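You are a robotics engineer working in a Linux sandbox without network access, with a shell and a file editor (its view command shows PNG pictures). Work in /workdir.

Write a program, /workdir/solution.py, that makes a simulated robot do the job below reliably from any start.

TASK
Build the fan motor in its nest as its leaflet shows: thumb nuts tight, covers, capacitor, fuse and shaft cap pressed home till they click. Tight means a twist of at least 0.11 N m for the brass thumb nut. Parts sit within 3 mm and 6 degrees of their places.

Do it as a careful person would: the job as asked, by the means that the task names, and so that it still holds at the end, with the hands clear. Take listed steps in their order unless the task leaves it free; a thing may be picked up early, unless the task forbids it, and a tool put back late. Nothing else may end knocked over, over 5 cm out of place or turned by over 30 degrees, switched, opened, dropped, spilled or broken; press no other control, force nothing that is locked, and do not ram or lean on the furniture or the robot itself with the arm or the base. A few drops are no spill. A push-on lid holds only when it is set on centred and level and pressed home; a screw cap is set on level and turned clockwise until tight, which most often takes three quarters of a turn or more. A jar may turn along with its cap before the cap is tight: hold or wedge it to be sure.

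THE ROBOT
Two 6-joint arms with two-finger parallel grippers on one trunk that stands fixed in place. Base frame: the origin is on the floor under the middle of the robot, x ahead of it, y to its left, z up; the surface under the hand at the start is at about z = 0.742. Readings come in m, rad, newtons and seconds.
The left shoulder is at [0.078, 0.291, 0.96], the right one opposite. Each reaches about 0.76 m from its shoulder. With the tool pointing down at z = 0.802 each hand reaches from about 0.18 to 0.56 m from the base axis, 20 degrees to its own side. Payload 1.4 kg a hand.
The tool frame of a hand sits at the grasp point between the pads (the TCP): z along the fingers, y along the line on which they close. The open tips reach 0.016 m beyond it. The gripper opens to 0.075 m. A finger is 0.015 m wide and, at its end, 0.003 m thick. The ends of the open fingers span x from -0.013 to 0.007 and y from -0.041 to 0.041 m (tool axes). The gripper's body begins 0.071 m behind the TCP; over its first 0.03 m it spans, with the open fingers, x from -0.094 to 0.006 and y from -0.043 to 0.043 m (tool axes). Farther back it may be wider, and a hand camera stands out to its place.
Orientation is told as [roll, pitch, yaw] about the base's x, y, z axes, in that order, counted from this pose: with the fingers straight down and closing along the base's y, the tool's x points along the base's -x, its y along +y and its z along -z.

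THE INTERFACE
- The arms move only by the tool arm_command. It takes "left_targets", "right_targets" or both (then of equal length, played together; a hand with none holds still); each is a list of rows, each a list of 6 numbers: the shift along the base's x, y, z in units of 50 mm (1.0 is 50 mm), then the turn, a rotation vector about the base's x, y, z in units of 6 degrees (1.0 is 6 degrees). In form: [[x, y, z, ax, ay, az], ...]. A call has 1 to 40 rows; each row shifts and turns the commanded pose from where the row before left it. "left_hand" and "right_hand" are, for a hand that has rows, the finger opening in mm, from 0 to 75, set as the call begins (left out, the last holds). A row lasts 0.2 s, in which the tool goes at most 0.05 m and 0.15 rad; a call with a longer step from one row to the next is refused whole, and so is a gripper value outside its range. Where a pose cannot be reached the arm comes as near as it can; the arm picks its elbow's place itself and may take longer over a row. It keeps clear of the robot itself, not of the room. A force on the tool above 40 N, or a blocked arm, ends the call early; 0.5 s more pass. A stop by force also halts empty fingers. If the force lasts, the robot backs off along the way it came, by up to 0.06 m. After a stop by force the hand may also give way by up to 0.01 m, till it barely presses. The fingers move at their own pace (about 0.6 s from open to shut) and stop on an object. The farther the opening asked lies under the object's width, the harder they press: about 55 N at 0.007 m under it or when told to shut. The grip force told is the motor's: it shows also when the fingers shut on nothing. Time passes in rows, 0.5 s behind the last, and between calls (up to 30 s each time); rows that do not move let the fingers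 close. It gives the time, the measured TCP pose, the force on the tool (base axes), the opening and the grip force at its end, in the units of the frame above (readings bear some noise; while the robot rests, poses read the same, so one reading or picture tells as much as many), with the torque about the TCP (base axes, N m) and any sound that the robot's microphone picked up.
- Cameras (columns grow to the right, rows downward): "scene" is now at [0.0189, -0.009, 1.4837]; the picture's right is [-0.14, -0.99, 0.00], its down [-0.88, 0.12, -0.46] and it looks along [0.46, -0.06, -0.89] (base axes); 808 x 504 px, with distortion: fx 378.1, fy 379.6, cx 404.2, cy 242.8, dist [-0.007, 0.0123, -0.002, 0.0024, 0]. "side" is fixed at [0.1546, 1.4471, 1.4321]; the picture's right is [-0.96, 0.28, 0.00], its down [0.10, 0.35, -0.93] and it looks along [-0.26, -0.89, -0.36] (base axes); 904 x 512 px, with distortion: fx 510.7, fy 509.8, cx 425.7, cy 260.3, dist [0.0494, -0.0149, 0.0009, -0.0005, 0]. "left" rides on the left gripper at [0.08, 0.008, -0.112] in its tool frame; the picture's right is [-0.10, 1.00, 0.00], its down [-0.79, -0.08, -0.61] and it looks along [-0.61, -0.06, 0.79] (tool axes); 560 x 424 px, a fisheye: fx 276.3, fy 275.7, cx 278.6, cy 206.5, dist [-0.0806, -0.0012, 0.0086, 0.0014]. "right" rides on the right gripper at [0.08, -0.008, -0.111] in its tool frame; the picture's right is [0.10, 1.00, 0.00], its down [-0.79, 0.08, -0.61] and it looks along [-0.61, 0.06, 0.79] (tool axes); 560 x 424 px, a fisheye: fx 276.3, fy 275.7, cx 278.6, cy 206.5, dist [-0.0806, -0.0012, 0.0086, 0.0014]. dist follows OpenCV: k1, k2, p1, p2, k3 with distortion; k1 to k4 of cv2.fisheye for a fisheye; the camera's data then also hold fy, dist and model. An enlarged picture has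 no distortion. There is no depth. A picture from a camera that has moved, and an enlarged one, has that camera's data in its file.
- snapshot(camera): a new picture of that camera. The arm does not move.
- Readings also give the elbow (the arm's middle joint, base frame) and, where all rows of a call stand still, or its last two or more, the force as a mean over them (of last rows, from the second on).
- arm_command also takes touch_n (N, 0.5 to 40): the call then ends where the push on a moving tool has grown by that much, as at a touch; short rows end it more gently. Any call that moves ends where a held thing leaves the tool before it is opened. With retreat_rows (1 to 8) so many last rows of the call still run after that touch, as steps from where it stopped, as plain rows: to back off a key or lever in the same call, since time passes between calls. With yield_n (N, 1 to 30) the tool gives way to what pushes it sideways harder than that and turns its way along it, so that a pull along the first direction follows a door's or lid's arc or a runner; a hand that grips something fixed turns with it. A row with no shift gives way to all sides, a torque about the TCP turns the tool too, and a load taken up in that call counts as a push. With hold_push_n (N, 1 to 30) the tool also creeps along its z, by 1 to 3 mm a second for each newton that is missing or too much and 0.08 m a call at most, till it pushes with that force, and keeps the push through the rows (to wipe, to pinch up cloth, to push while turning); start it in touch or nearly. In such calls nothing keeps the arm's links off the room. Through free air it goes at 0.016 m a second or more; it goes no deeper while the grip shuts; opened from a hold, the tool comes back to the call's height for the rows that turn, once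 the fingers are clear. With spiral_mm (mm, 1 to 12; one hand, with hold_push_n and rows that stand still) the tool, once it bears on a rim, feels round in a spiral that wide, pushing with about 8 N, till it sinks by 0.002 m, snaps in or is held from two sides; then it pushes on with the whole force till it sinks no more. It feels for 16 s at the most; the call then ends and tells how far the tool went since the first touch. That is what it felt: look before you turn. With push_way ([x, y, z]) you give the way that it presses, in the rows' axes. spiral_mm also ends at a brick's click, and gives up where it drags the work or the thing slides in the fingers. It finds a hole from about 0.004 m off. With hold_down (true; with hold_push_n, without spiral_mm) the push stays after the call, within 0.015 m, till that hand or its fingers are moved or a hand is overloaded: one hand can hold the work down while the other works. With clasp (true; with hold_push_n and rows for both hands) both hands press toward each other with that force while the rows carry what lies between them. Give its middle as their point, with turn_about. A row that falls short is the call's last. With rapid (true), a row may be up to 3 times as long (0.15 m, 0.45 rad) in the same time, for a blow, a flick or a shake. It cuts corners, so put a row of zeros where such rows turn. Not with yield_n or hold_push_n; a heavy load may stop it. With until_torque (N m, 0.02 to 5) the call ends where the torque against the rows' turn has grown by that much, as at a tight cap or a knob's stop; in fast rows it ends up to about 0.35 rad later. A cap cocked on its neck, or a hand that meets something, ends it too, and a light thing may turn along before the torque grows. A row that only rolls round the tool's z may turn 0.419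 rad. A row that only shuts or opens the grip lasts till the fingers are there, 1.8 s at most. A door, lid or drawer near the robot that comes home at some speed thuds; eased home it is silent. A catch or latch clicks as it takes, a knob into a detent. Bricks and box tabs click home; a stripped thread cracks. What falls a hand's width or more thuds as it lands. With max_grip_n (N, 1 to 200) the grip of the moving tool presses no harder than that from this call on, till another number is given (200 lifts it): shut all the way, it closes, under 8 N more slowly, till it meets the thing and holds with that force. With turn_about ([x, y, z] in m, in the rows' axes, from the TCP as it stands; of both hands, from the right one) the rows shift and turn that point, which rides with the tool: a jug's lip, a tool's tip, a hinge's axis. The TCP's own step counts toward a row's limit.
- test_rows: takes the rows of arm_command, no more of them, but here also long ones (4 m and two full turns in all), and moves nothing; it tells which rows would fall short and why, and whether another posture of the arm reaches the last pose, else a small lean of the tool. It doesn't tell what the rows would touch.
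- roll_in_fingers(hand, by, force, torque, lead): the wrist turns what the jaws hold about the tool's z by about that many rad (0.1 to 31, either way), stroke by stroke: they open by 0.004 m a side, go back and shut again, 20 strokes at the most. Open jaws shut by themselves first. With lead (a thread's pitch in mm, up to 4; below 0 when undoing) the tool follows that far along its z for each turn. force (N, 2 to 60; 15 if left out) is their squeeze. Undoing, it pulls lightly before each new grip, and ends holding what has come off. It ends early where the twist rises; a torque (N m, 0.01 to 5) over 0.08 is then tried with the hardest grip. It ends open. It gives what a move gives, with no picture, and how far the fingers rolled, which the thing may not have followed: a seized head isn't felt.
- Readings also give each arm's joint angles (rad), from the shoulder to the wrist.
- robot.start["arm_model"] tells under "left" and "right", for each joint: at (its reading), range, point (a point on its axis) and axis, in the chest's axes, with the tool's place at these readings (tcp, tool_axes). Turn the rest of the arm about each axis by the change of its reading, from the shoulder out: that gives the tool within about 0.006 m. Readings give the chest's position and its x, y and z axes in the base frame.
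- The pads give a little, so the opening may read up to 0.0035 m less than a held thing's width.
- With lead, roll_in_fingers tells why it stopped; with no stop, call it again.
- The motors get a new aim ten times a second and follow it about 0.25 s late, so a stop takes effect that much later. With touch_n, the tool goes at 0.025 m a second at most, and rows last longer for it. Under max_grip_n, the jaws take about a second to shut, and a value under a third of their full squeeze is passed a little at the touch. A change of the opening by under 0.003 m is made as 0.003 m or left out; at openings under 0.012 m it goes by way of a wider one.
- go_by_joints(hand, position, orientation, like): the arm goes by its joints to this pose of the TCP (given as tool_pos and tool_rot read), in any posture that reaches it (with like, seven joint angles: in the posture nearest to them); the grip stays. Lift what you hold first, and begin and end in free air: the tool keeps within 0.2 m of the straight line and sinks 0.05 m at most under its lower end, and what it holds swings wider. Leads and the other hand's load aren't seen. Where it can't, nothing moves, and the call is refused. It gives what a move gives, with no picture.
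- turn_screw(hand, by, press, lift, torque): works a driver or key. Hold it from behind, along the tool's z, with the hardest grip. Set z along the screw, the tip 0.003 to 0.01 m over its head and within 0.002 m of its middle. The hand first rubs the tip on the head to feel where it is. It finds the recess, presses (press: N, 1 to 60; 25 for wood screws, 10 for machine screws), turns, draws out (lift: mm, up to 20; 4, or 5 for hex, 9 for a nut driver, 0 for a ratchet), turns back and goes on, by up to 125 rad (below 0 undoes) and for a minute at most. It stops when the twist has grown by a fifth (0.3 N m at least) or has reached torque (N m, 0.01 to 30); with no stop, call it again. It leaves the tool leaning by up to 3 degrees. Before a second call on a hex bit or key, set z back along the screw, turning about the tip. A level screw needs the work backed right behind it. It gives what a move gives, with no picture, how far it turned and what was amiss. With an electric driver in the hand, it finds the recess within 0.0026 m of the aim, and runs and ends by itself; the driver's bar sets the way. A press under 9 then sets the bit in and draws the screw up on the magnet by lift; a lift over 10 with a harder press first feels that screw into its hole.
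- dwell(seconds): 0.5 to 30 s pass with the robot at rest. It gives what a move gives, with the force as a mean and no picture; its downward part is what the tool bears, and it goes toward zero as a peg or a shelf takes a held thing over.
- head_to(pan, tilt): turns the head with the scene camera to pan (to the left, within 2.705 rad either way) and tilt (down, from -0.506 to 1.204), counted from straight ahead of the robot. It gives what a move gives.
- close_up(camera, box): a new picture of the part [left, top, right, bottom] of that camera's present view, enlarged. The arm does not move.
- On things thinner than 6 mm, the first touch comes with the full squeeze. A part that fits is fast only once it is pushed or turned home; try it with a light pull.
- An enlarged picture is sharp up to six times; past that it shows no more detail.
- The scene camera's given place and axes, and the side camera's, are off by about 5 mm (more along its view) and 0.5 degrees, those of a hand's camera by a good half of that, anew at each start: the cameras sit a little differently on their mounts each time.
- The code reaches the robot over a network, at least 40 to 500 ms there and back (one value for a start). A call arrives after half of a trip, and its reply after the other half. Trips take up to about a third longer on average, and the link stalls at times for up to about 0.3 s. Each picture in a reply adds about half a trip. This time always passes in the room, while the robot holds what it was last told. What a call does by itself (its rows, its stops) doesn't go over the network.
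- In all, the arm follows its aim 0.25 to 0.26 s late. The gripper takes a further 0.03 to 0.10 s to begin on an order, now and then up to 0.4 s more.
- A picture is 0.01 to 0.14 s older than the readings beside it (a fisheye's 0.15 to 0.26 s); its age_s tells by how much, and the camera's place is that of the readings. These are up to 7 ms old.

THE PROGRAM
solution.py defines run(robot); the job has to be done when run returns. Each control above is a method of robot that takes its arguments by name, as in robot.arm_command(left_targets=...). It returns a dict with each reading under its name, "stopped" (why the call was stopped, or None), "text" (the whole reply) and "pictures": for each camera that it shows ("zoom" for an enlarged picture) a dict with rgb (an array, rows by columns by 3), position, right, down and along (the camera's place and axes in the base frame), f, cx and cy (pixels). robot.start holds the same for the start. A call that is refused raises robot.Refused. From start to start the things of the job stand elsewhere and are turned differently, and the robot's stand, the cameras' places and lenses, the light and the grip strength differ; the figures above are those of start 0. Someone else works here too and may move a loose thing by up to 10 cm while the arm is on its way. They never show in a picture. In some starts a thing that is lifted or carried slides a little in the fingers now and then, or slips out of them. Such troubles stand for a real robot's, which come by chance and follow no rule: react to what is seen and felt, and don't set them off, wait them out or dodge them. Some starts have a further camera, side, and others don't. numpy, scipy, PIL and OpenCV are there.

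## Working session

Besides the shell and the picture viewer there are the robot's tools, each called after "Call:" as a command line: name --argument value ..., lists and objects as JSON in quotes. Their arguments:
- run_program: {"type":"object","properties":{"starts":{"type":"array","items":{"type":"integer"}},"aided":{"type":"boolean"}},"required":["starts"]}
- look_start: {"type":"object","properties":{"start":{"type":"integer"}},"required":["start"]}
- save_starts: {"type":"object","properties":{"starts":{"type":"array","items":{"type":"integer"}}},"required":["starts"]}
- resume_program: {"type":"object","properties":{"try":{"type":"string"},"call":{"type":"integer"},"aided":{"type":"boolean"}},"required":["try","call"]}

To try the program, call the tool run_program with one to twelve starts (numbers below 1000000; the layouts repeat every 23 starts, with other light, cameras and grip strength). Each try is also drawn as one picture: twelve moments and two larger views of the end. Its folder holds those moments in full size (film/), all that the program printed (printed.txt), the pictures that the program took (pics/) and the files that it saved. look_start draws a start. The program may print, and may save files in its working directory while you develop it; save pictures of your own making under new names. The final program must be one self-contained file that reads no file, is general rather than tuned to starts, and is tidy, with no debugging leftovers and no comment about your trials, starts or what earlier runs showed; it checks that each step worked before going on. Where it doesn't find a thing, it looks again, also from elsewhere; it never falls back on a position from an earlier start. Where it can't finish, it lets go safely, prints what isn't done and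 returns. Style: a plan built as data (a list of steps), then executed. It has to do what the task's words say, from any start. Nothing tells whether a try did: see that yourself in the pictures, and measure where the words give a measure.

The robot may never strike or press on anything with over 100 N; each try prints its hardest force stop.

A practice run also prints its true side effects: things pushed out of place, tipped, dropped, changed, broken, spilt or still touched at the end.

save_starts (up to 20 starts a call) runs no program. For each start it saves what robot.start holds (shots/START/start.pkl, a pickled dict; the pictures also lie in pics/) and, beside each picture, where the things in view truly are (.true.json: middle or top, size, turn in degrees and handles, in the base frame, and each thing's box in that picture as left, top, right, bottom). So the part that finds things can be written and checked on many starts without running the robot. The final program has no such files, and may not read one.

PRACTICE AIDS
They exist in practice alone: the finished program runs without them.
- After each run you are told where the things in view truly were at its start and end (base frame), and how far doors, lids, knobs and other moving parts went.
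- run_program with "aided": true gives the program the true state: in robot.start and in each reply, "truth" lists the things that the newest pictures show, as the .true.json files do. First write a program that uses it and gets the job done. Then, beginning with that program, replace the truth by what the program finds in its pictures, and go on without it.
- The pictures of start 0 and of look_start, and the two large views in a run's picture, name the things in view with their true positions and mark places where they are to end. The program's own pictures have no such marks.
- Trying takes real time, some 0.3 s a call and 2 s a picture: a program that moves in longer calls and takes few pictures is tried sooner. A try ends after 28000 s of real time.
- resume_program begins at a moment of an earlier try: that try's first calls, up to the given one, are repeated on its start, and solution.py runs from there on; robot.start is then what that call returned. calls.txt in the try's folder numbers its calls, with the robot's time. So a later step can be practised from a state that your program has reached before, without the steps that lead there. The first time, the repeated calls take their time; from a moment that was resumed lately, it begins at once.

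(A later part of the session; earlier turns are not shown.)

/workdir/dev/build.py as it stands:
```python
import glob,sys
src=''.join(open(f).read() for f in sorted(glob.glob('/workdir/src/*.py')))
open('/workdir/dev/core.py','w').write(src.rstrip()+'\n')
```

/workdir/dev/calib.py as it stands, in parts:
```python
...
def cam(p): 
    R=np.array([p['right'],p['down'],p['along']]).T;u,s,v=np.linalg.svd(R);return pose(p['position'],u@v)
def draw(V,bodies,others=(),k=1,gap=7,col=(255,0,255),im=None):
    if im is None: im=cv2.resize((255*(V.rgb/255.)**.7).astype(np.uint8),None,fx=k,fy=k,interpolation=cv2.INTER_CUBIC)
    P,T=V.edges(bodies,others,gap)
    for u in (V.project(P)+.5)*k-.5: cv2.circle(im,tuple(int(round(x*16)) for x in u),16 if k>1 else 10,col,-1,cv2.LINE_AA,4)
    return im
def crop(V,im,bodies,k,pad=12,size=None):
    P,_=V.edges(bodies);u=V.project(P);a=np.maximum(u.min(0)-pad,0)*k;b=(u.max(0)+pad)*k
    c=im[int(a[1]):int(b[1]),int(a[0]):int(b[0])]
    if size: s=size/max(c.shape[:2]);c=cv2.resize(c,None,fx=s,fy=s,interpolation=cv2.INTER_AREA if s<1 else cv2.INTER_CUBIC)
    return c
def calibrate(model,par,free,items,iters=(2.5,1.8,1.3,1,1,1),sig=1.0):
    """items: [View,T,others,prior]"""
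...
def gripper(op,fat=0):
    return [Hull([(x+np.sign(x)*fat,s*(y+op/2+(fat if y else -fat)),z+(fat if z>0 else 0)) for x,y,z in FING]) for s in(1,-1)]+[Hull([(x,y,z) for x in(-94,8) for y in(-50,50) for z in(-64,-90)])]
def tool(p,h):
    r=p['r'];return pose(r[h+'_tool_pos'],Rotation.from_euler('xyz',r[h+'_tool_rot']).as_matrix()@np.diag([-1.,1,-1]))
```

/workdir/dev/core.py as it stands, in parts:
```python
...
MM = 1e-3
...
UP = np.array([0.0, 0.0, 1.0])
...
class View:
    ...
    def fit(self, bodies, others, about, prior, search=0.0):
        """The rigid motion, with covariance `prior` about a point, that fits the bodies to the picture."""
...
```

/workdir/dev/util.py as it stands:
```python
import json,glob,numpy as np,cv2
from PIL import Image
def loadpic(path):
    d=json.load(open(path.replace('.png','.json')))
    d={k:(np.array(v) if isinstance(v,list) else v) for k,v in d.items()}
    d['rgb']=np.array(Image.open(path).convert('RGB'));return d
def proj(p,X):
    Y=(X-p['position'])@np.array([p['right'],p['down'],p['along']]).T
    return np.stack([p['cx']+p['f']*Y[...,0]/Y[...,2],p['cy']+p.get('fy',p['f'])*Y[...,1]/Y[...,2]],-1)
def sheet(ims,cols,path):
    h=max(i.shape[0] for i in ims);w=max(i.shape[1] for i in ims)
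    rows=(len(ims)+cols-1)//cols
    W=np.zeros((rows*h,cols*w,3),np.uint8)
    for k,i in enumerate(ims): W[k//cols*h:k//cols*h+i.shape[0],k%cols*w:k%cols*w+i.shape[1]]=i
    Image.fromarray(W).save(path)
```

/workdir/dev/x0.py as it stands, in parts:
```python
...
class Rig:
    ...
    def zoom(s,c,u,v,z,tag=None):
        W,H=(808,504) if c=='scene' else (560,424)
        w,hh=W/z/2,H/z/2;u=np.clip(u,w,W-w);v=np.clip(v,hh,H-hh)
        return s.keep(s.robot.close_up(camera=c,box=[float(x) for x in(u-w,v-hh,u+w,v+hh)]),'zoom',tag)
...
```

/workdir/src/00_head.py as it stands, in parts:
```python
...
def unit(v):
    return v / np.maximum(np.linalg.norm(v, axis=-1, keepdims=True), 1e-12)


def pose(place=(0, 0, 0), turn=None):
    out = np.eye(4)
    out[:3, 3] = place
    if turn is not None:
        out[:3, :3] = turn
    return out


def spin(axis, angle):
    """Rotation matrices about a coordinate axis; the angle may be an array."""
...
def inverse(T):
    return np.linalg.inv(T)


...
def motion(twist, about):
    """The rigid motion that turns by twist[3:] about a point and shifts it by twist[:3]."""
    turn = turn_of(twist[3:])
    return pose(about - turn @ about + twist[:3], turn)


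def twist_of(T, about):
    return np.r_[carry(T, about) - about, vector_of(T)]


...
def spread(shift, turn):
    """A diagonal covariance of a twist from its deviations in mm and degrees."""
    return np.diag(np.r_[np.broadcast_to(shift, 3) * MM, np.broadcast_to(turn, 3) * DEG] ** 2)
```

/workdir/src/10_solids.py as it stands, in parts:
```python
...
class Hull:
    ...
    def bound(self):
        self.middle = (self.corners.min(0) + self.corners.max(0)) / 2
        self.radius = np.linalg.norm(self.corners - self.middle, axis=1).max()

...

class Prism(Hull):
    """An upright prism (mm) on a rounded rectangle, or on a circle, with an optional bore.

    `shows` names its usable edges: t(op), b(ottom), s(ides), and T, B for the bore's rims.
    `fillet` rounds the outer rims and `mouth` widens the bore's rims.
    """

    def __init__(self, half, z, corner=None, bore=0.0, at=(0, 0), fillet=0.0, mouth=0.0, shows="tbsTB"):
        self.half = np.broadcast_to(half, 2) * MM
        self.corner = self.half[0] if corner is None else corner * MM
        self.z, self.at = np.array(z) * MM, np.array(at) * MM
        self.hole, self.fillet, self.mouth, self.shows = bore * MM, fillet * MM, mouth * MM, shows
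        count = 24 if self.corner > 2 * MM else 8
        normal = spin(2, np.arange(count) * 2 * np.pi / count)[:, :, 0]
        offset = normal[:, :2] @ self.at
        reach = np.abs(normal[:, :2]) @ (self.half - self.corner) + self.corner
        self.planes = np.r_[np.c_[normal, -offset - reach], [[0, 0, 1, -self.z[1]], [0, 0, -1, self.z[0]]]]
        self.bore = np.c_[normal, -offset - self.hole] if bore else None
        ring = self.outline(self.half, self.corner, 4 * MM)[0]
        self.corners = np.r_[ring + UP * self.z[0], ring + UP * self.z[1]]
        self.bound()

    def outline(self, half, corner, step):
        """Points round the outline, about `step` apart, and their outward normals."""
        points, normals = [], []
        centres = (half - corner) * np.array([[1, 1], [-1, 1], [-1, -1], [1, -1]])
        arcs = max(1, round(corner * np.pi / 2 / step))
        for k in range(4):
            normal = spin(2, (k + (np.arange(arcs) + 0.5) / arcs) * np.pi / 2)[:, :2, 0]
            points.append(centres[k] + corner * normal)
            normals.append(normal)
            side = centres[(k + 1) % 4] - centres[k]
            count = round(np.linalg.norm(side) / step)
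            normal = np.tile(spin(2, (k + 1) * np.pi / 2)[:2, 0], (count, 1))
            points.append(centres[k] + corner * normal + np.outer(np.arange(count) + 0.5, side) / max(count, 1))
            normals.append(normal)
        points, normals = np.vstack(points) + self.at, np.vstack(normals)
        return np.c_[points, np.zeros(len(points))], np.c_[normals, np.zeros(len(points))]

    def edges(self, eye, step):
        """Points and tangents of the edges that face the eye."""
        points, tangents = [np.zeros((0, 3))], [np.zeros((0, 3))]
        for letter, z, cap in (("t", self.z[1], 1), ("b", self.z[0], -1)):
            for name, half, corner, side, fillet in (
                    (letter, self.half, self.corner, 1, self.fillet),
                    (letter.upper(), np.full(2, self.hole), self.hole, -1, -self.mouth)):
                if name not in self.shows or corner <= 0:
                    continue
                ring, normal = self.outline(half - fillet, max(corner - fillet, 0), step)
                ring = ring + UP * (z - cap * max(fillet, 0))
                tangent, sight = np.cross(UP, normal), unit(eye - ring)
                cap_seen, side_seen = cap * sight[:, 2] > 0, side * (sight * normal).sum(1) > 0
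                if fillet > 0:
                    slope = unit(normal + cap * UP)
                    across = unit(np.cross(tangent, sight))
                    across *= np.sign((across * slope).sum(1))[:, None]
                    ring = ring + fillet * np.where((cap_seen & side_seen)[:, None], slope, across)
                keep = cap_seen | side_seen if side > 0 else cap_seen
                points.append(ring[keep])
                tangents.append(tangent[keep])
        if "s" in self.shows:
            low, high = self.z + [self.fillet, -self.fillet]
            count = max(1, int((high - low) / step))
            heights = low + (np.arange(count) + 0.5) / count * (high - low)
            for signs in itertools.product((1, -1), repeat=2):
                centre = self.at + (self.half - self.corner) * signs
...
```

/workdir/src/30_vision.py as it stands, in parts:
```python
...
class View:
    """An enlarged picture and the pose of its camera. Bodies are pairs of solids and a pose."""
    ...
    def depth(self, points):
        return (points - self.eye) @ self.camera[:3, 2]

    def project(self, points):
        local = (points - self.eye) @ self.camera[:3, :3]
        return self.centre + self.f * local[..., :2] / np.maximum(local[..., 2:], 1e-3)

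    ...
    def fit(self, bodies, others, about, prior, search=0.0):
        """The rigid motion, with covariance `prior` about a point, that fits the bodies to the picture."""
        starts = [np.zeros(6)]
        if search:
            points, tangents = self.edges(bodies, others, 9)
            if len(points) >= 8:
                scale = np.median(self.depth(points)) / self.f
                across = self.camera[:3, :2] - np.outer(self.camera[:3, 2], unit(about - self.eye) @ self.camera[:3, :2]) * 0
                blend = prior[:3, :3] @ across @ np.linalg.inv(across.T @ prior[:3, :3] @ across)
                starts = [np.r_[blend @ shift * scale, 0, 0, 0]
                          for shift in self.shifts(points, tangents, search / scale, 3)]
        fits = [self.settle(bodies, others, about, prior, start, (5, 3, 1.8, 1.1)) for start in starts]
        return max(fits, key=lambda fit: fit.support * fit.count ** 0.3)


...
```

View /workdir/pics/a.png

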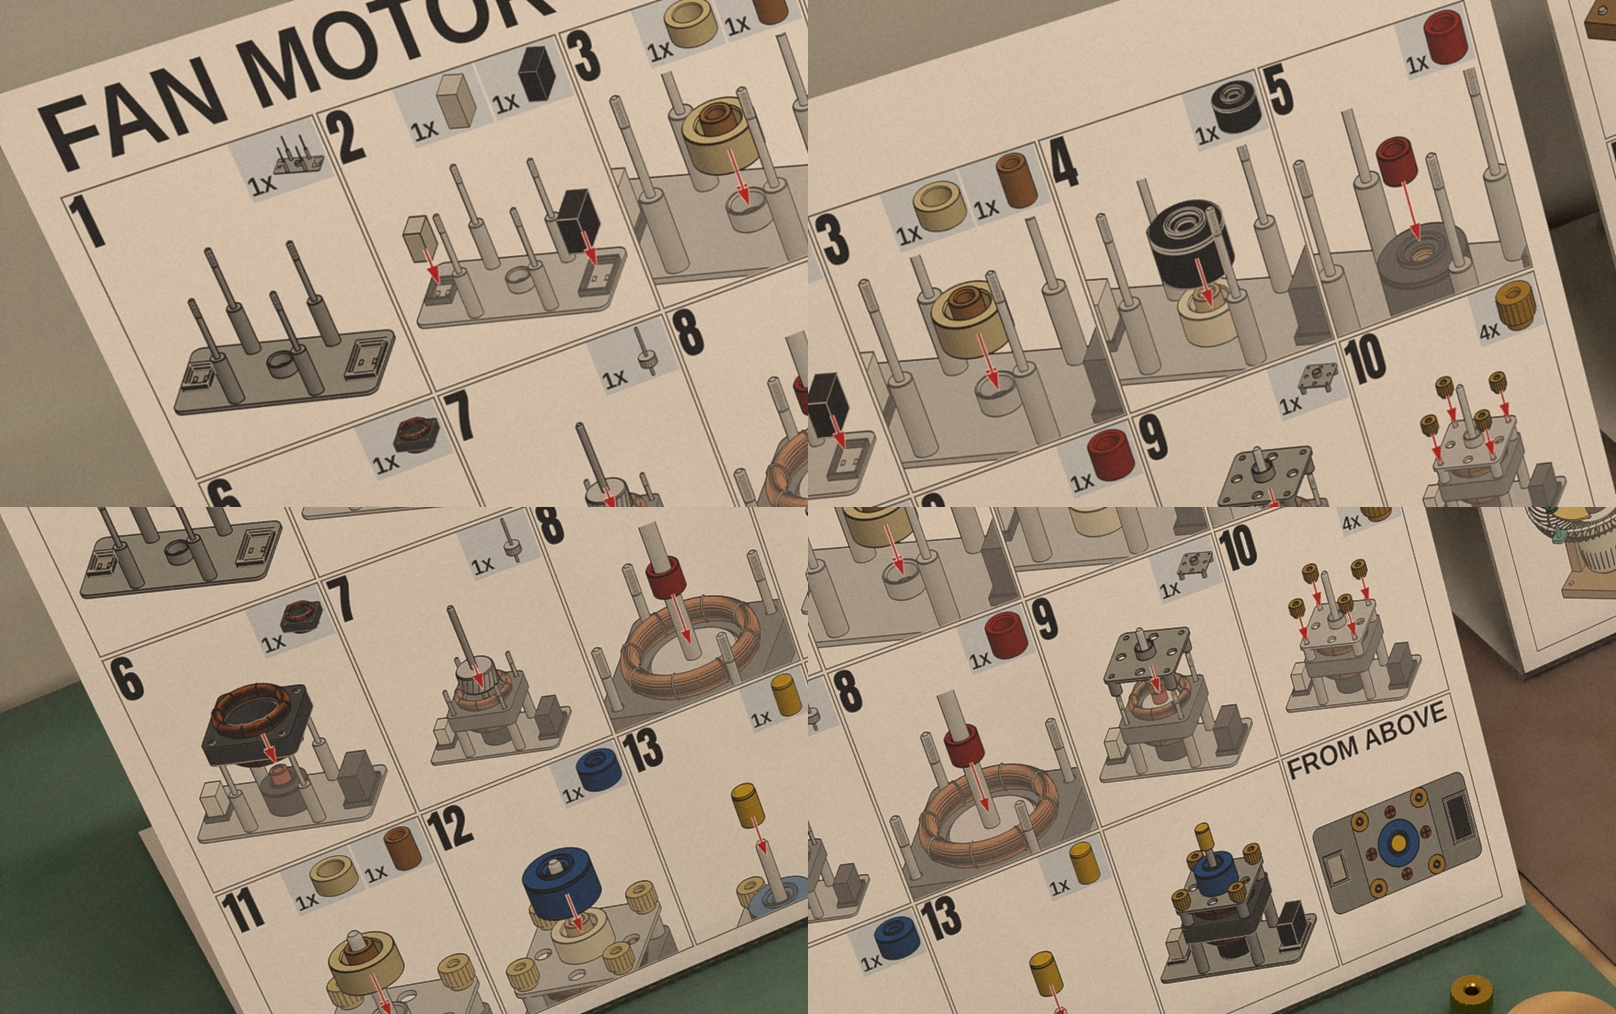

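View /workdir/pics/b.png

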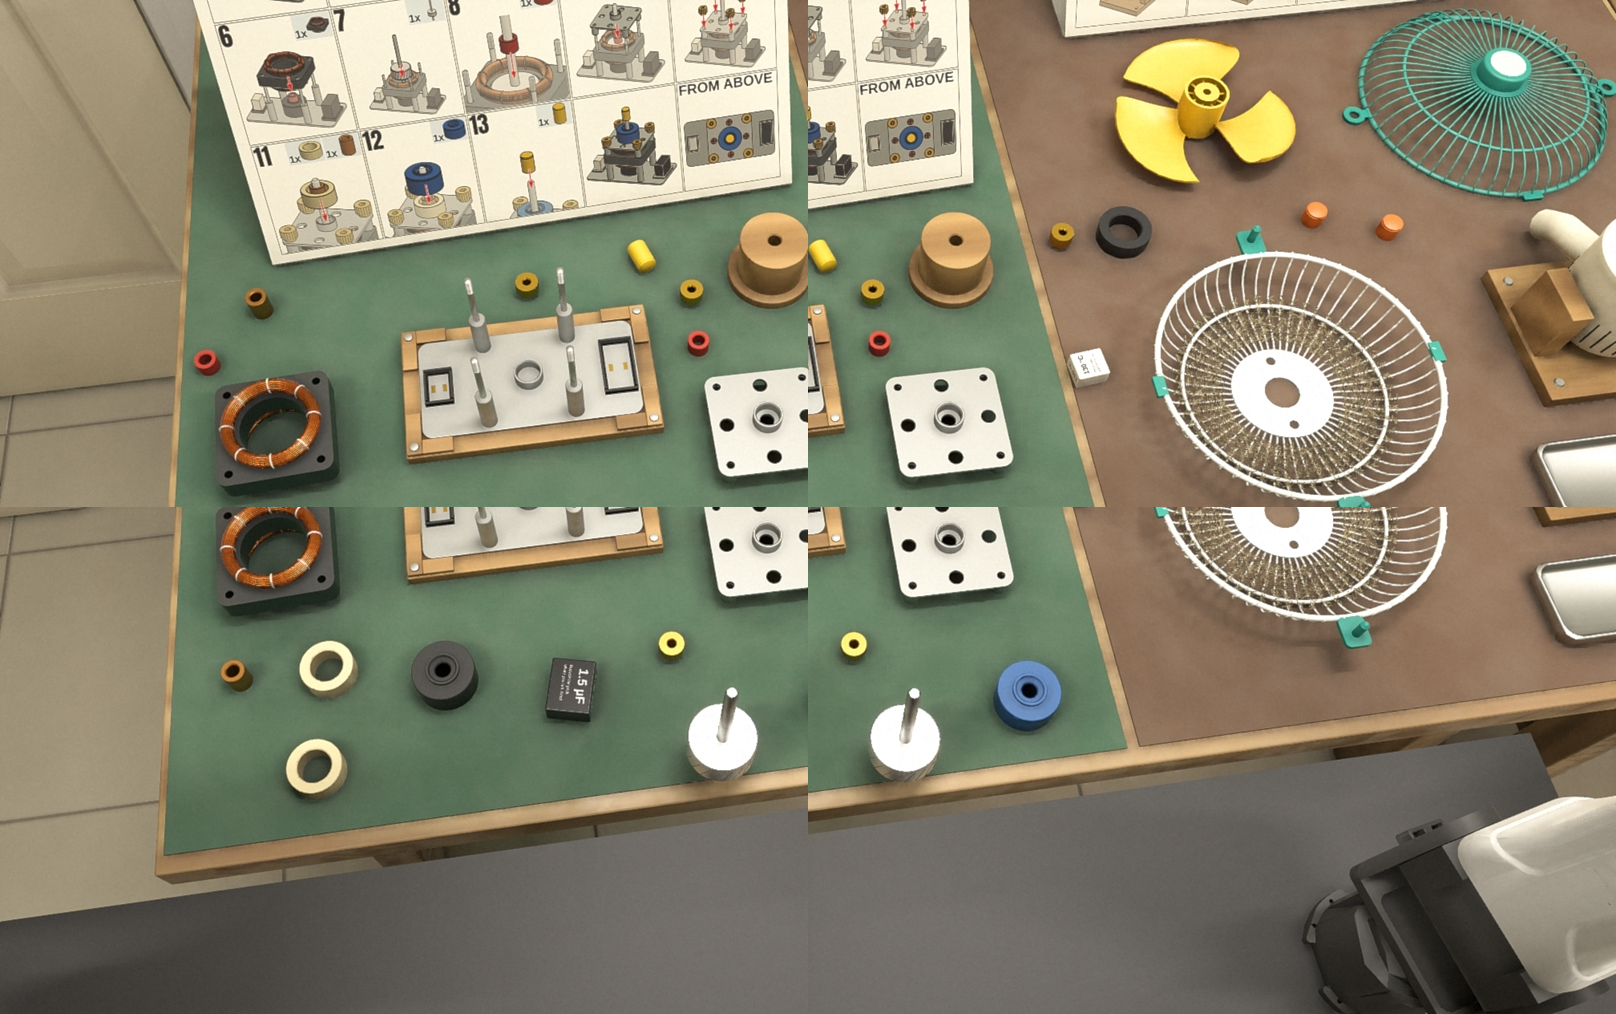

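```bash
cd /workdir && cat > dev/b1.py <<'E'
import sys;sys.path.insert(0,'dev')
from util import *
import pickle
for n in range(20):
    s=pickle.load(open(f'shots/{n}/start.pkl','rb'))
    T=[]
    for f in glob.glob(f'shots/{n}/pics/*.true.json'): T=json.load(open(f))['things']
    z=sorted(set(t['foot_top_z'][0] for t in T));c=np.array([t['centre'] for t in T])
    p=s['pictures']['scene']
    print(n,len(T),z,np.round(s['head pan, tilt'],2),np.round(p['position'],3),round(p['f']),'x',c[:,0].min(),c[:,0].max(),'y',c[:,1].min(),c[:,1].max(),'hands z',round(s['left_tool_pos'][2],3),[k for k in s['pictures']][3:])
print([k for k in s]); print(s['arm_model']['right'])
print(s['text'][:1500] if 'text' in s else '')
E
python dev/b1.py; python -c "
import sys;sys.path.insert(0,'dev')
from util import *
ims=[loadpic(f'runs/004_start{n}/pics/003_scene.png')['rgb'][:,100:700] for n in (2,3,4,5,7,8)]
sheet(ims,3,'pics/a.png')"
```

```text
0 16 [0.742] [-0.14  1.09] [ 0.019 -0.009  1.484] 378 x 0.228 0.535 y -0.271 0.253 hands z 0.973 ['side']
1 16 [0.742] [-0.61  1.  ] [ 0.013 -0.041  1.49 ] 437 x 0.287 0.639 y -0.493 -0.061 hands z 0.975 ['side']
2 16 [0.742] [0.   1.01] [0.025 0.    1.489] 356 x 0.278 0.674 y -0.244 0.133 hands z 0.972 ['side']
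3 16 [0.742] [-0.08  1.02] [ 0.024 -0.006  1.488] 351 x 0.281 0.63 y -0.3 0.148 hands z 0.973 ['side']
4 16 [0.738, 0.742] [-0.68  1.  ] [ 0.01  -0.045  1.49 ] 333 x 0.31 0.655 y -0.63 -0.076 hands z 0.975 ['side']
5 16 [0.742] [-0.45  1.08] [ 0.014 -0.029  1.484] 387 x 0.185 0.473 y -0.5 -0.082 hands z 0.975 ['side']
6 16 [0.738, 0.742] [0.11 1.05] [0.022 0.008 1.486] 410 x 0.245 0.648 y -0.227 0.282 hands z 0.972 ['side']
7 16 [0.738, 0.742] [0.16 1.03] [0.023 0.011 1.488] 379 x 0.275 0.688 y -0.169 0.288 hands z 0.972 ['side']
8 16 [0.742] [-0.24  1.  ] [ 0.024 -0.017  1.49 ] 396 x 0.35 0.652 y -0.341 0.117 hands z 0.973 ['side']
9 16 [0.742] [0.25 1.04] [0.021 0.017 1.487] 392 x 0.225 0.708 y -0.206 0.235 hands z 0.972 ['side']
10 16 [0.742] [-0.12  1.02] [ 0.024 -0.008  1.488] 369 x 0.258 0.643 y -0.29 0.229 hands z 1.011 ['side']
11 16 [0.733, 0.742] [0.1  1.05] [0.022 0.007 1.486] 363 x 0.326 0.627 y -0.242 0.271 hands z 1.002 ['side']
12 16 [0.742] [-0.05  1.07] [ 0.021 -0.003  1.485] 334 x 0.259 0.787 y -0.357 0.083 hands z 1.007 ['side']
13 16 [0.742] [0.13 1.04] [0.022 0.008 1.487] 427 x 0.224 0.719 y -0.224 0.304 hands z 1.007 ['side']
14 16 [0.733, 0.742] [0.2  1.02] [0.022 0.014 1.488] 417 x 0.37 0.749 y -0.208 0.283 hands z 0.973 ['side']
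15 16 [0.742] [-0.03  1.07] [ 0.021 -0.002  1.485] 389 x 0.294 0.582 y -0.306 0.192 hands z 1.031 ['side']
16 16 [0.742] [-0.09  0.99] [ 0.026 -0.006  1.491] 365 x 0.246 0.657 y -0.226 0.173 hands z 0.973 ['side']
17 16 [0.742] [-0.07  1.03] [ 0.023 -0.005  1.488] 337 x 0.258 0.753 y -0.327 0.146 hands z 1.011 ['side']
18 16 [0.742] [0.22 1.08] [0.018 0.014 1.484] 360 x 0.283 0.607 y -0.184 0.256 hands z 0.973 ['side']
19 16 [0.742] [0.35 0.91] [0.026 0.026 1.496] 430 x 0.281 0.778 y -0.142 0.304 hands z 1.027 ['side']
['stopped', 'text', 'time_s', 'left_tool_pos', 'left_tool_rot', 'left_ft_force', 'left_torque', 'left_gripper_width', 'left_grasp_force', 'left_joint angles', 'left_elbow', 'right_tool_pos', 'right_tool_rot', 'right_ft_force', 'right_torque', 'right_gripper_width', 'right_grasp_force', 'right_joint angles', 'right_elbow', 'chest position', 'chest axes', 'head pan, tilt', 'pictures', 'arm_model']
{'at': [-0.344, 0.10978, 0.0, 1.75039, 1.29032, 1.57952, -0.34156], 'range': [[-2.58309, 3.01942], [-1.53589, 2.05949], [0.0, 0.0], [0.03491, 3.05433], [-1.53589, 1.53589], [0.03491, 3.10669], [-2.05949, 2.05949]], 'point': [[0.06, -0.3, -0.0409], [0.0788, -0.3067, 0.0], [0.0788, -0.3067, 0.0], [0.106, -0.3165, 0.2624], [0.3432, -0.4014, 0.25], [0.3798, -0.4146, 0.1757], [0.3422, -0.4014, 0.1407]], 'axis': [[0.0, 0.0, 1.0], [0.3373, 0.9414, 0.0], [0.0, 0.0, 0.0], [0.3373, 0.9414, 0.0], [0.3373, 0.9414, 0.0], [-0.9414, 0.3373, 0.0089], [-0.0114, -0.0053, -0.9999]], 'slides': [False, False, False, False, False, False, False], 'tcp': [0.2967, -0.402, 0.0102], 'tool_axes': [[-0.9999, 0.0026, 0.0114], [0.0025, 1.0, -0.0053], [-0.0114, -0.0053, -0.9999]]}
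time_s: 0.0
left_tool_pos: [0.2734, 0.1884, 1.0271]
left_tool_rot: [-0.005, 0.009, -0.002]
left_ft_force: [0.3, -0.1, -0.1]
left_torque: [0.02, -0.04, -0.03]
left_gripper_width: 0.0751
left_grasp_force: 0.0
left_joint angles: [0.403, 0.051, 0.0, 1.587, 1.508, 1.562, 0.401]
left_elbow: [0.0909, 0.2871, 1.2238]
right_tool_pos: [0.2967, -0.4021, 0.9702]
right_tool_rot: [-0.005, 0.012, -0.002]
right_ft_force: [0.5, -0.2, 0.2]
right_torque: [0.0, -0.03, 0.02]
right_gripper_width: 0.0751
right_grasp_force: 0.1
right_joint angles: [-0.344, 0.11, 0.0, 1.751, 1.29, 1.58, -0.342]
right_elbow: [0.1059, -0.3159, 1.2219]
chest position: [-0.0001, 0.0001, 0.9601]
chest axes: [[1.0, 0.0, 0.0], [0.0, 1.0, 0.0], [0.0, 0.0, 1.0]]
head pan, tilt: [0.349, 0.911]
```

View /workdir/pics/a.png

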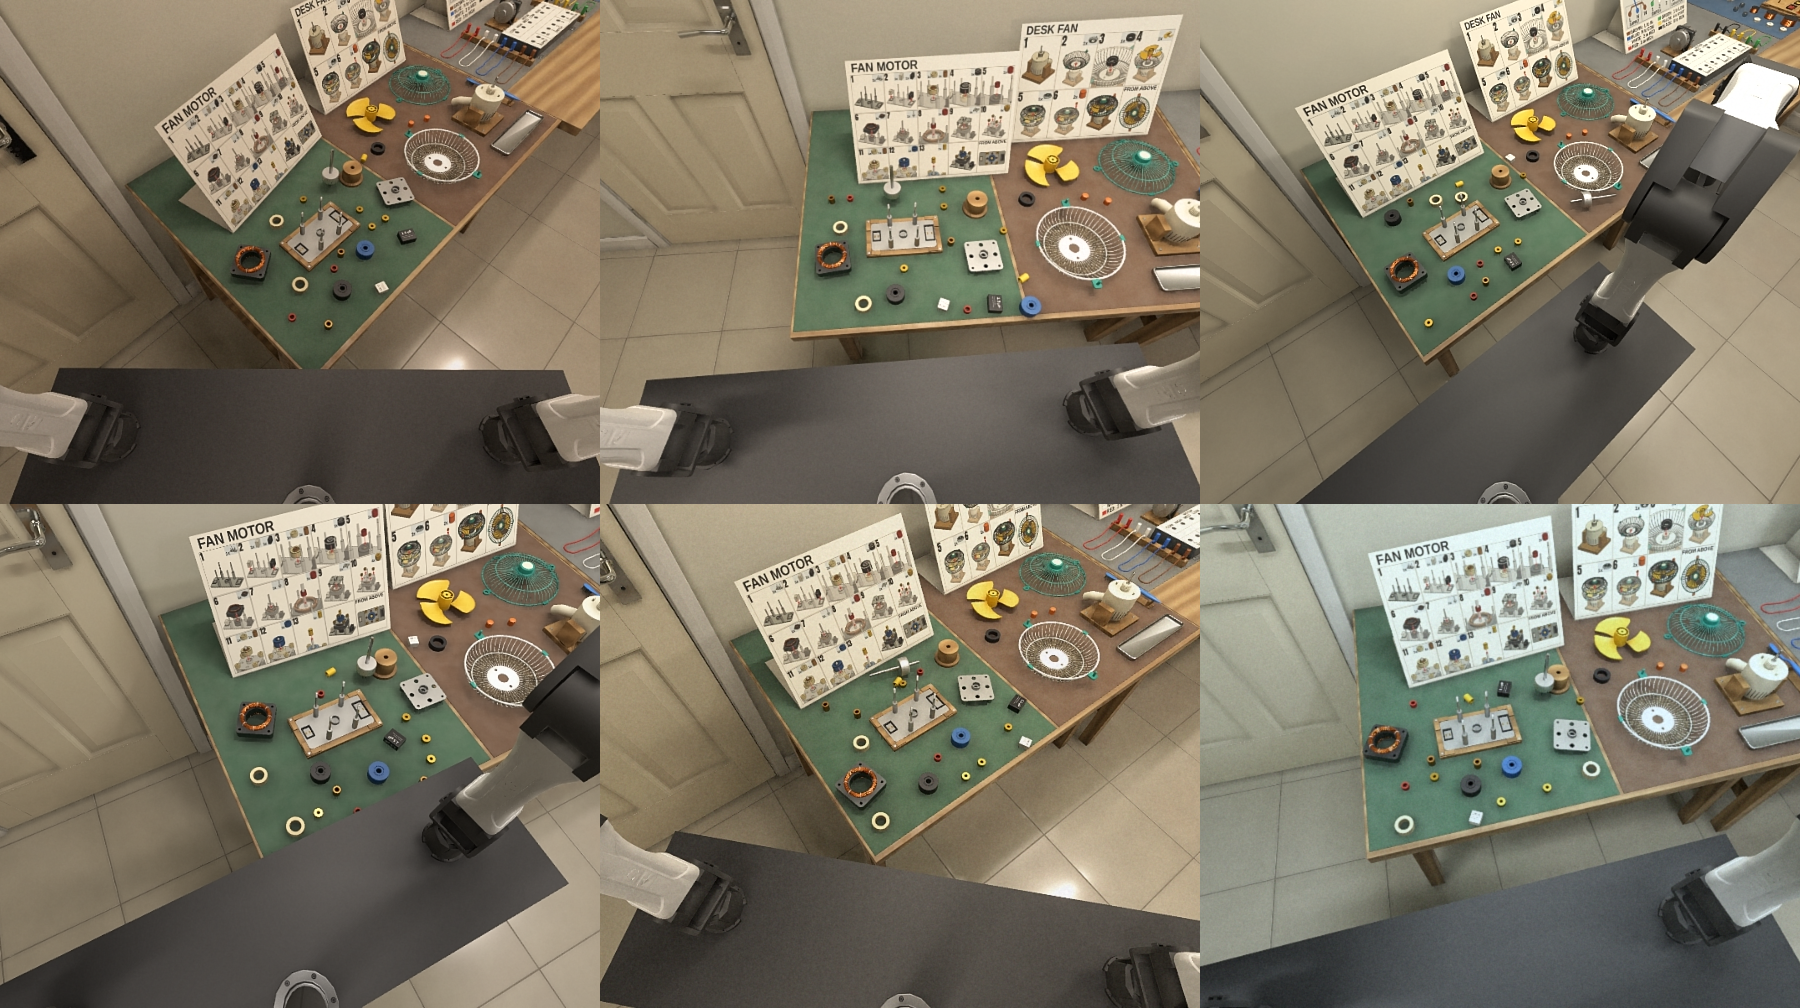

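```bash
cd /workdir && python -c "
import sys;sys.path.insert(0,'dev')
from calib import *
D=pickle.load(open('runs/008_start0/data.pkl','rb'))
print([(i,p['tag'],round(p['f']),p['rgb'].shape[:2]) for i,p in enumerate(D['pics'])])
D7=pickle.load(open('runs/007_start0/data.pkl','rb'))
print([(i,p['tag'],round(p['f'])) for i,p in enumerate(D7['pics'])])
P=D7['pics']
g=lambda p:(255*(p['rgb']/255.)**.7).astype(np.uint8)
sheet([g(p) for p in P if p['tag']=='nest'][:3],3,'pics/a.png')
"
```

```text
[(0, ('x+', 75, 4), 1508, (507, 808)), (1, ('x+', 75, 2), 755, (507, 808)), (2, ('x+', 0, 4), 1508, (507, 808)), (3, ('x+', 0, 2), 755, (507, 808)), (4, ('xy', 30, 4), 1508, (507, 808)), (5, ('xy', 30, 2), 755, (507, 808)), (6, ('y', 0, 4), 1508, (507, 808)), (7, ('y', 0, 2), 755, (507, 808))]
[(0, 'nest', 423), (1, 'nestw', 224), (2, 'nest', 423), (3, 'nestw', 224), (4, 'nest', 423), (5, 'nestw', 224), (6, 'nest', 423), (7, 'nestw', 224), (8, 'shield', 488), (9, 'shieldw', 224), (10, 'shield', 488), (11, 'shieldw', 224), (12, 'spacer', 1026), (13, 'spacerw', 224), (14, 'nut', 1026), (15, 'nutw', 224), (16, 'black', 735), (17, 'blackw', 224), (18, 'blue', 735), (19, 'bluew', 224), (20, 'cap', 1026), (21, 'capw', 224), (22, 'rotor', 423), (23, 'rotorw', 224), (24, 'stand', 423), (25, 'standw', 224), (26, 'stator', 423), (27, 'statorw', 224), (28, 'stator', 423), (29, 'statorw', 224), (30, 'bush', 1026), (31, 'bushw', 224), (32, 'felt', 735), (33, 'feltw', 224), (34, 'grip', 423), (35, 'gripw', 130), (36, 'grip', 423), (37, 'gripw', 130), (38, 'grip', 423), (39, 'gripw', 130)]
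```

View /workdir/pics/a.png

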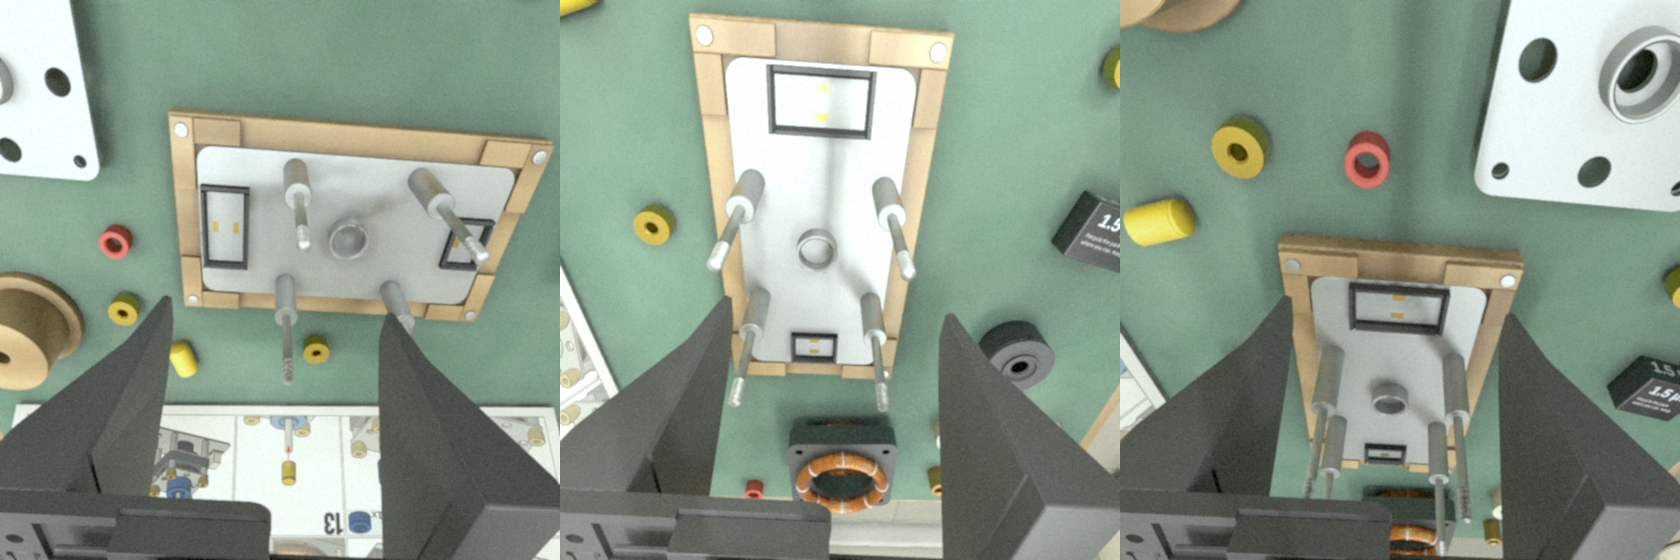

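```bash
cd /workdir
cat > dev/c1.py <<'E'
from calib import *
def panorama(pics):
    f=pics[0]['f'];lo=np.min([-np.array([p['cx'],p['cy']])*f/p['f'] for p in pics],0);hi=np.max([(np.array(p['rgb'].shape[1::-1])-[p['cx'],p['cy']])*f/p['f'] for p in pics],0)
    size=tuple((hi-lo).astype(int));out=np.zeros(size[::-1]+(3,),np.uint8)
    for p in pics:
        k=f/p['f'];M=np.array([[k,0,-lo[0]-k*p['cx']],[0,k,-lo[1]-k*p['cy']]])
        cv2.warpAffine(p['rgb'],M,size,out,cv2.INTER_LINEAR,cv2.BORDER_TRANSPARENT)
    return dict(pics[0],rgb=out,cx=-lo[0],cy=-lo[1])
def truth(n):
    T={}
    for f in glob.glob(f'/workdir/shots/{n}/pics/*.true.json'): T=json.load(open(f))['things']
    return T
def pano(n): return panorama([loadpic(f) for f in sorted(glob.glob(f'/workdir/runs/004_start{n}/pics/*zoom.png'))])
if __name__=='__main__':
  rows=[]
  for n in (0,2,3,4,5,6,7,8,9,10):
    p=pano(n);V=View(p,cam(p));rgb=p['rgb'].astype(float)
    g=(rgb[...,1]>1.12*rgb[...,0])&(rgb[...,1]>1.12*rgb[...,2]);mat=np.median(rgb[g],0);print(n,p['rgb'].shape,mat,g.mean().round(2))
    nr=np.clip(rgb/mat*[66,104,76],0,255).astype(np.uint8);row=[]
    for t in sorted(truth(n),key=lambda t:t['name']):
        u=V.project(np.array(t['centre'])).astype(int);c=np.pad(nr,((60,60),(60,60),(0,0)))[u[1]+60-28:u[1]+60+28,u[0]+60-28:u[0]+60+28];row.append(cv2.resize(c,(84,84),interpolation=cv2.INTER_CUBIC))
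    rows+=row
  sheet(rows,16,'/workdir/pics/a.png')
E
python dev/c1.py
```

```text
0 (894, 1435, 3) [100. 123.  97.] 0.21
2 (894, 1434, 3) [73. 86. 64.] 0.18
3 (894, 1434, 3) [ 99. 119.  92.] 0.19
4 (894, 1434, 3) [ 97. 120.  93.] 0.15
5 (894, 1435, 3) [ 84. 103.  82.] 0.22
6 (894, 1435, 3) [ 81. 101.  79.] 0.24
7 (894, 1435, 3) [ 91. 111.  84.] 0.17
8 (894, 1435, 3) [ 91. 124. 106.] 0.21
9 (894, 1435, 3) [74. 95. 80.] 0.22
10 (894, 1435, 3) [ 80. 103.  84.] 0.19
```

View /workdir/pics/a.png

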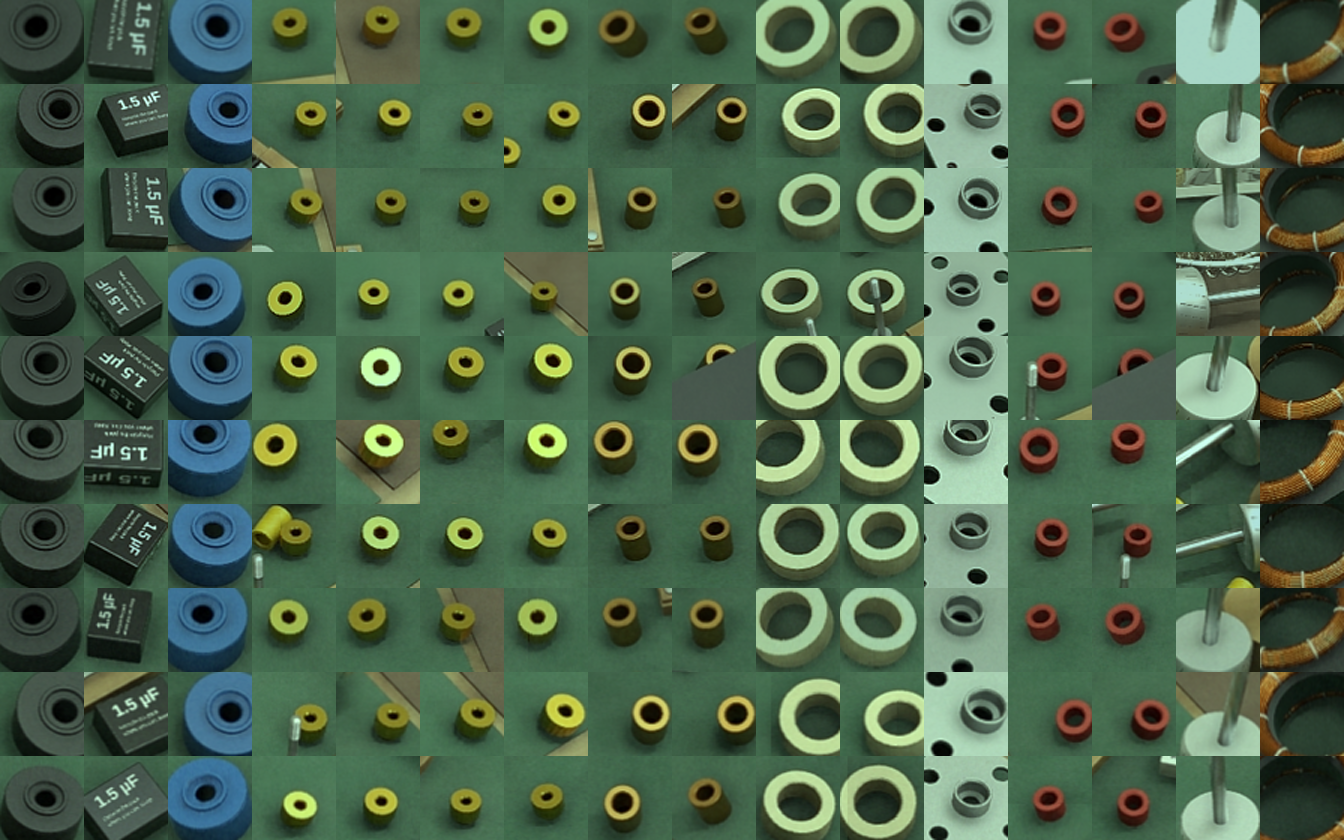

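```bash
cd /workdir && python - <<'E'
s=open('src/10_solids.py').read()
a=s.index('class Prism');b=s.index('    def outline')
s=s[:a]+'''class Prism(Hull):
    """An upright prism (mm) on a rounded rectangle, or on a circle, with an optional bore.

    `shows` names its usable edges: t(op), b(ottom), s(ides), and T, B for the bore's rims; with o,
    only those on its outline count. `fillet` rounds the outer rims and `mouth` widens the bore's.
    """

    def __init__(self, half, z, corner=None, bore=0.0, at=(0, 0), fillet=0.0, mouth=0.0, shows="tbsTB"):
        self.half, self.hole = np.broadcast_to(half, 2) * MM, np.broadcast_to(bore, 2) * MM
        self.corner = self.half[0] if corner is None else corner * MM
        self.hole_corner = 0.1 * MM if np.ndim(bore) else bore * MM
        self.z, self.at = np.array(z) * MM, np.array(at) * MM
        self.fillet, self.mouth, self.shows = fillet * MM, mouth * MM, shows
        self.planes = np.r_[self.walls(self.half, self.corner), [[0, 0, 1, -self.z[1]], [0, 0, -1, self.z[0]]]]
        self.bore = self.walls(self.hole, self.hole_corner) if self.hole.any() else None
        ring = self.outline(self.half, self.corner, 4 * MM)[0]
        self.corners = np.r_[ring + UP * self.z[0], ring + UP * self.z[1]]
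        self.bound()

    def walls(self, half, corner):
        count = 24 if corner > 2 * MM else 8
        normal = spin(2, np.arange(count) * 2 * np.pi / count)[:, :, 0]
        return np.c_[normal, -normal[:, :2] @ self.at - np.abs(normal[:, :2]) @ (half - corner) - corner]

'''+s[b:]
s=s.replace("(letter.upper(), np.full(2, self.hole), self.hole, -1, -self.mouth)):","(letter.upper(), self.hole, self.hole_corner, -1, -self.mouth)):")
s=s.replace("keep = cap_seen | side_seen if side > 0 else cap_seen","keep = cap_seen ^ side_seen if \"o\" in self.shows else cap_seen | side_seen")
open('src/10_solids.py','w').write(s)
s=open('src/30_vision.py').read()
s=s.replace("across = self.camera[:3, :2] - np.outer(self.camera[:3, 2], unit(about - self.eye) @ self.camera[:3, :2]) * 0\n","ray = (about - self.eye) / self.depth(about)\n                across = self.camera[:3, :2] - np.outer(self.camera[:3, 2], ray @ self.camera[:3, :2])\n")
open('src/30_vision.py','w').write(s)
E
python dev/build.py; cat > dev/m2.py <<'E'
from calib import *
def nest(p):
    g=type('o',(),p);S=[Prism((g.bx,g.by),(0,g.bz),.3,shows='tbs'),Prism((g.px,g.py),(g.bz,g.pz),g.pr,shows='t'),
       Prism(g.br,(g.pz,g.boz),bore=g.bi,shows='tbsT',mouth=g.bm)]
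    for sx in(1,-1):
        for sy in(1,-1):
            at=(sx*g.s,sy*g.s)
            S+=[Prism(g.r1,(g.pz,g.z1),at=at,shows='tbs'),Prism(g.r2,(g.z1,g.z2),at=at,shows='ts',fillet=g.f2)]
            S+=[Prism(g.sr,(g.kz,g.sz),at=(sx*g.sx,sy*g.sy),shows='t')]
            S+=[Prism(((g.bx-g.k1)/2,(g.by-g.ky)/2),(g.bz,g.kz),.3,at=(sx*(g.bx+g.k1)/2,sy*(g.by+g.ky)/2),shows='to'),Prism(((g.bx-g.kx)/2,(g.by-g.k2)/2),(g.bz,g.kz),.3,at=(sx*(g.bx+g.kx)/2,sy*(g.by+g.k2)/2),shows='to')]
    for x,hx,hy in((g.cx,g.chx,g.chy),(-g.fx,g.fhx,g.fhy)):
        S+=[Prism((hx+g.w,hy+g.w),(g.pz,g.wz),.3,bore=(hx,hy),at=(x,0),shows='tbTBo')]
    return S
par=dict(bx=92.5,by=52.6,bz=9.2,px=80,py=40,pz=12.5,pr=8,br=10.2,boz=20.6,bi=8.7,bm=.01,s=31.5,r1=5.9,z1=49.3,r2=2.4,z2=100.5,f2=1.5,k1=59,ky=40.3,kz=12.2,kx=80.5,k2=19.3,sr=2.8,sz=14.8,sx=86.1,sy=46.2,cx=66,chx=9.6,chy=19.6,fx=66,fhx=7.6,fhy=11.6,w=3,wz=18)
if __name__=='__main__':
  S=nest(par);items=[]
  p=loadpic('runs/003_start1/pics/008_zoom.png');V=View(p,cam(p));T=pose((.490,-.290,.742),spin(2,-np.pi/2))
  f=V.fit([(S,T)],[],T[:3,3],spread(5,1),.01);items.append([V,f.motion@T,[],spread(5,1)])
  for run in('007','005'):
    for p in pickle.load(open(f'runs/{run}_start0/data.pkl','rb'))['pics']:
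        if p['tag']=='nest' and 'dist' not in p:
            V=View(p,cam(p));T=pose((.44,.017,.742),spin(2,-np.pi/2));oth=[(gripper(75,3),tool(p,'right'))]
            best=None
            for rz in(-.05,0,.05):
                  T1=motion(np.array([0,0,0,0,0,rz]),tool(p,'right')[:3,3])@T
                  f=V.fit([(S,T1)],oth,T[:3,3],spread(10,3),.025)
                  if best is None or f.support>best[0]:best=(f.support,f.motion@T1)
            print(best[0],twist_of(best[1]@inverse(T),tool(p,'right')[:3,3]));items.append([V,best[1],oth,spread(10,3)])
  par=calibrate(nest,par,[k for k in par if k not in('s','bm')],items,iters=(2.5,2,1.5,1.2,1,1),sig=1)
  pickle.dump((par,[i[1] for i in items]),open('dev/nest.pkl','wb'));S=nest(par)
  sheet([crop(V,draw(V,[(S,T)],o,2),[(S,T)],2,size=800) for V,T,o,_ in [items[i] for i in(1,2)]],2,'pics/a.png')
E
python dev/m2.py
```

```text
0.7862966434138472 [-0.001   0.0005 -0.0008 -0.0062 -0.0003  0.0281]
0.854696383384 [-0.0008  0.0013  0.0004  0.0073 -0.003   0.0283]
0.7908201504732539 [ 0.0008  0.0009 -0.0022  0.0028 -0.0035  0.0225]
0.8263936209296525 [ 0.0005  0.0025 -0.0004 -0.014  -0.0038  0.0183]
0.7224998966395103 [-0.0001  0.0014 -0.0014 -0.0073 -0.0131  0.0236]
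0.7545473183821704 [ 0.0011 -0.0012 -0.0012 -0.0093 -0.003   0.0205]
0.8064781774454695 [ 0.0002  0.0026 -0.0012 -0.0007 -0.0117  0.0234]
bx=92.52(0.04) by=52.58(0.03) bz=9.25(0.07) px=79.90(0.05) py=39.96(0.03) pz=12.62(0.07) pr=8.15(0.18) br=9.65(0.05) boz=20.69(0.09) bi=9.07(0.05) r1=5.86(0.02) z1=49.35(0.09) r2=2.23(0.02) z2=98.42(0.17) f2=1.34(0.34) k1=58.83(0.10) ky=39.61(0.07) kz=12.03(0.09) kx=80.17(0.06) k2=18.33(0.12) sr=2.76(0.04) sz=14.86(0.11) sx=86.20(0.07) sy=46.24(0.07) cx=65.99(0.04) chx=9.73(0.03) chy=19.75(0.04) fx=66.02(0.05) fhx=7.78(0.05) fhy=11.75(0.06) w=2.54(0.04) wz=17.27(0.09)
support [0.87 0.79 0.85 0.8  0.86 0.74 0.76 0.81]
```

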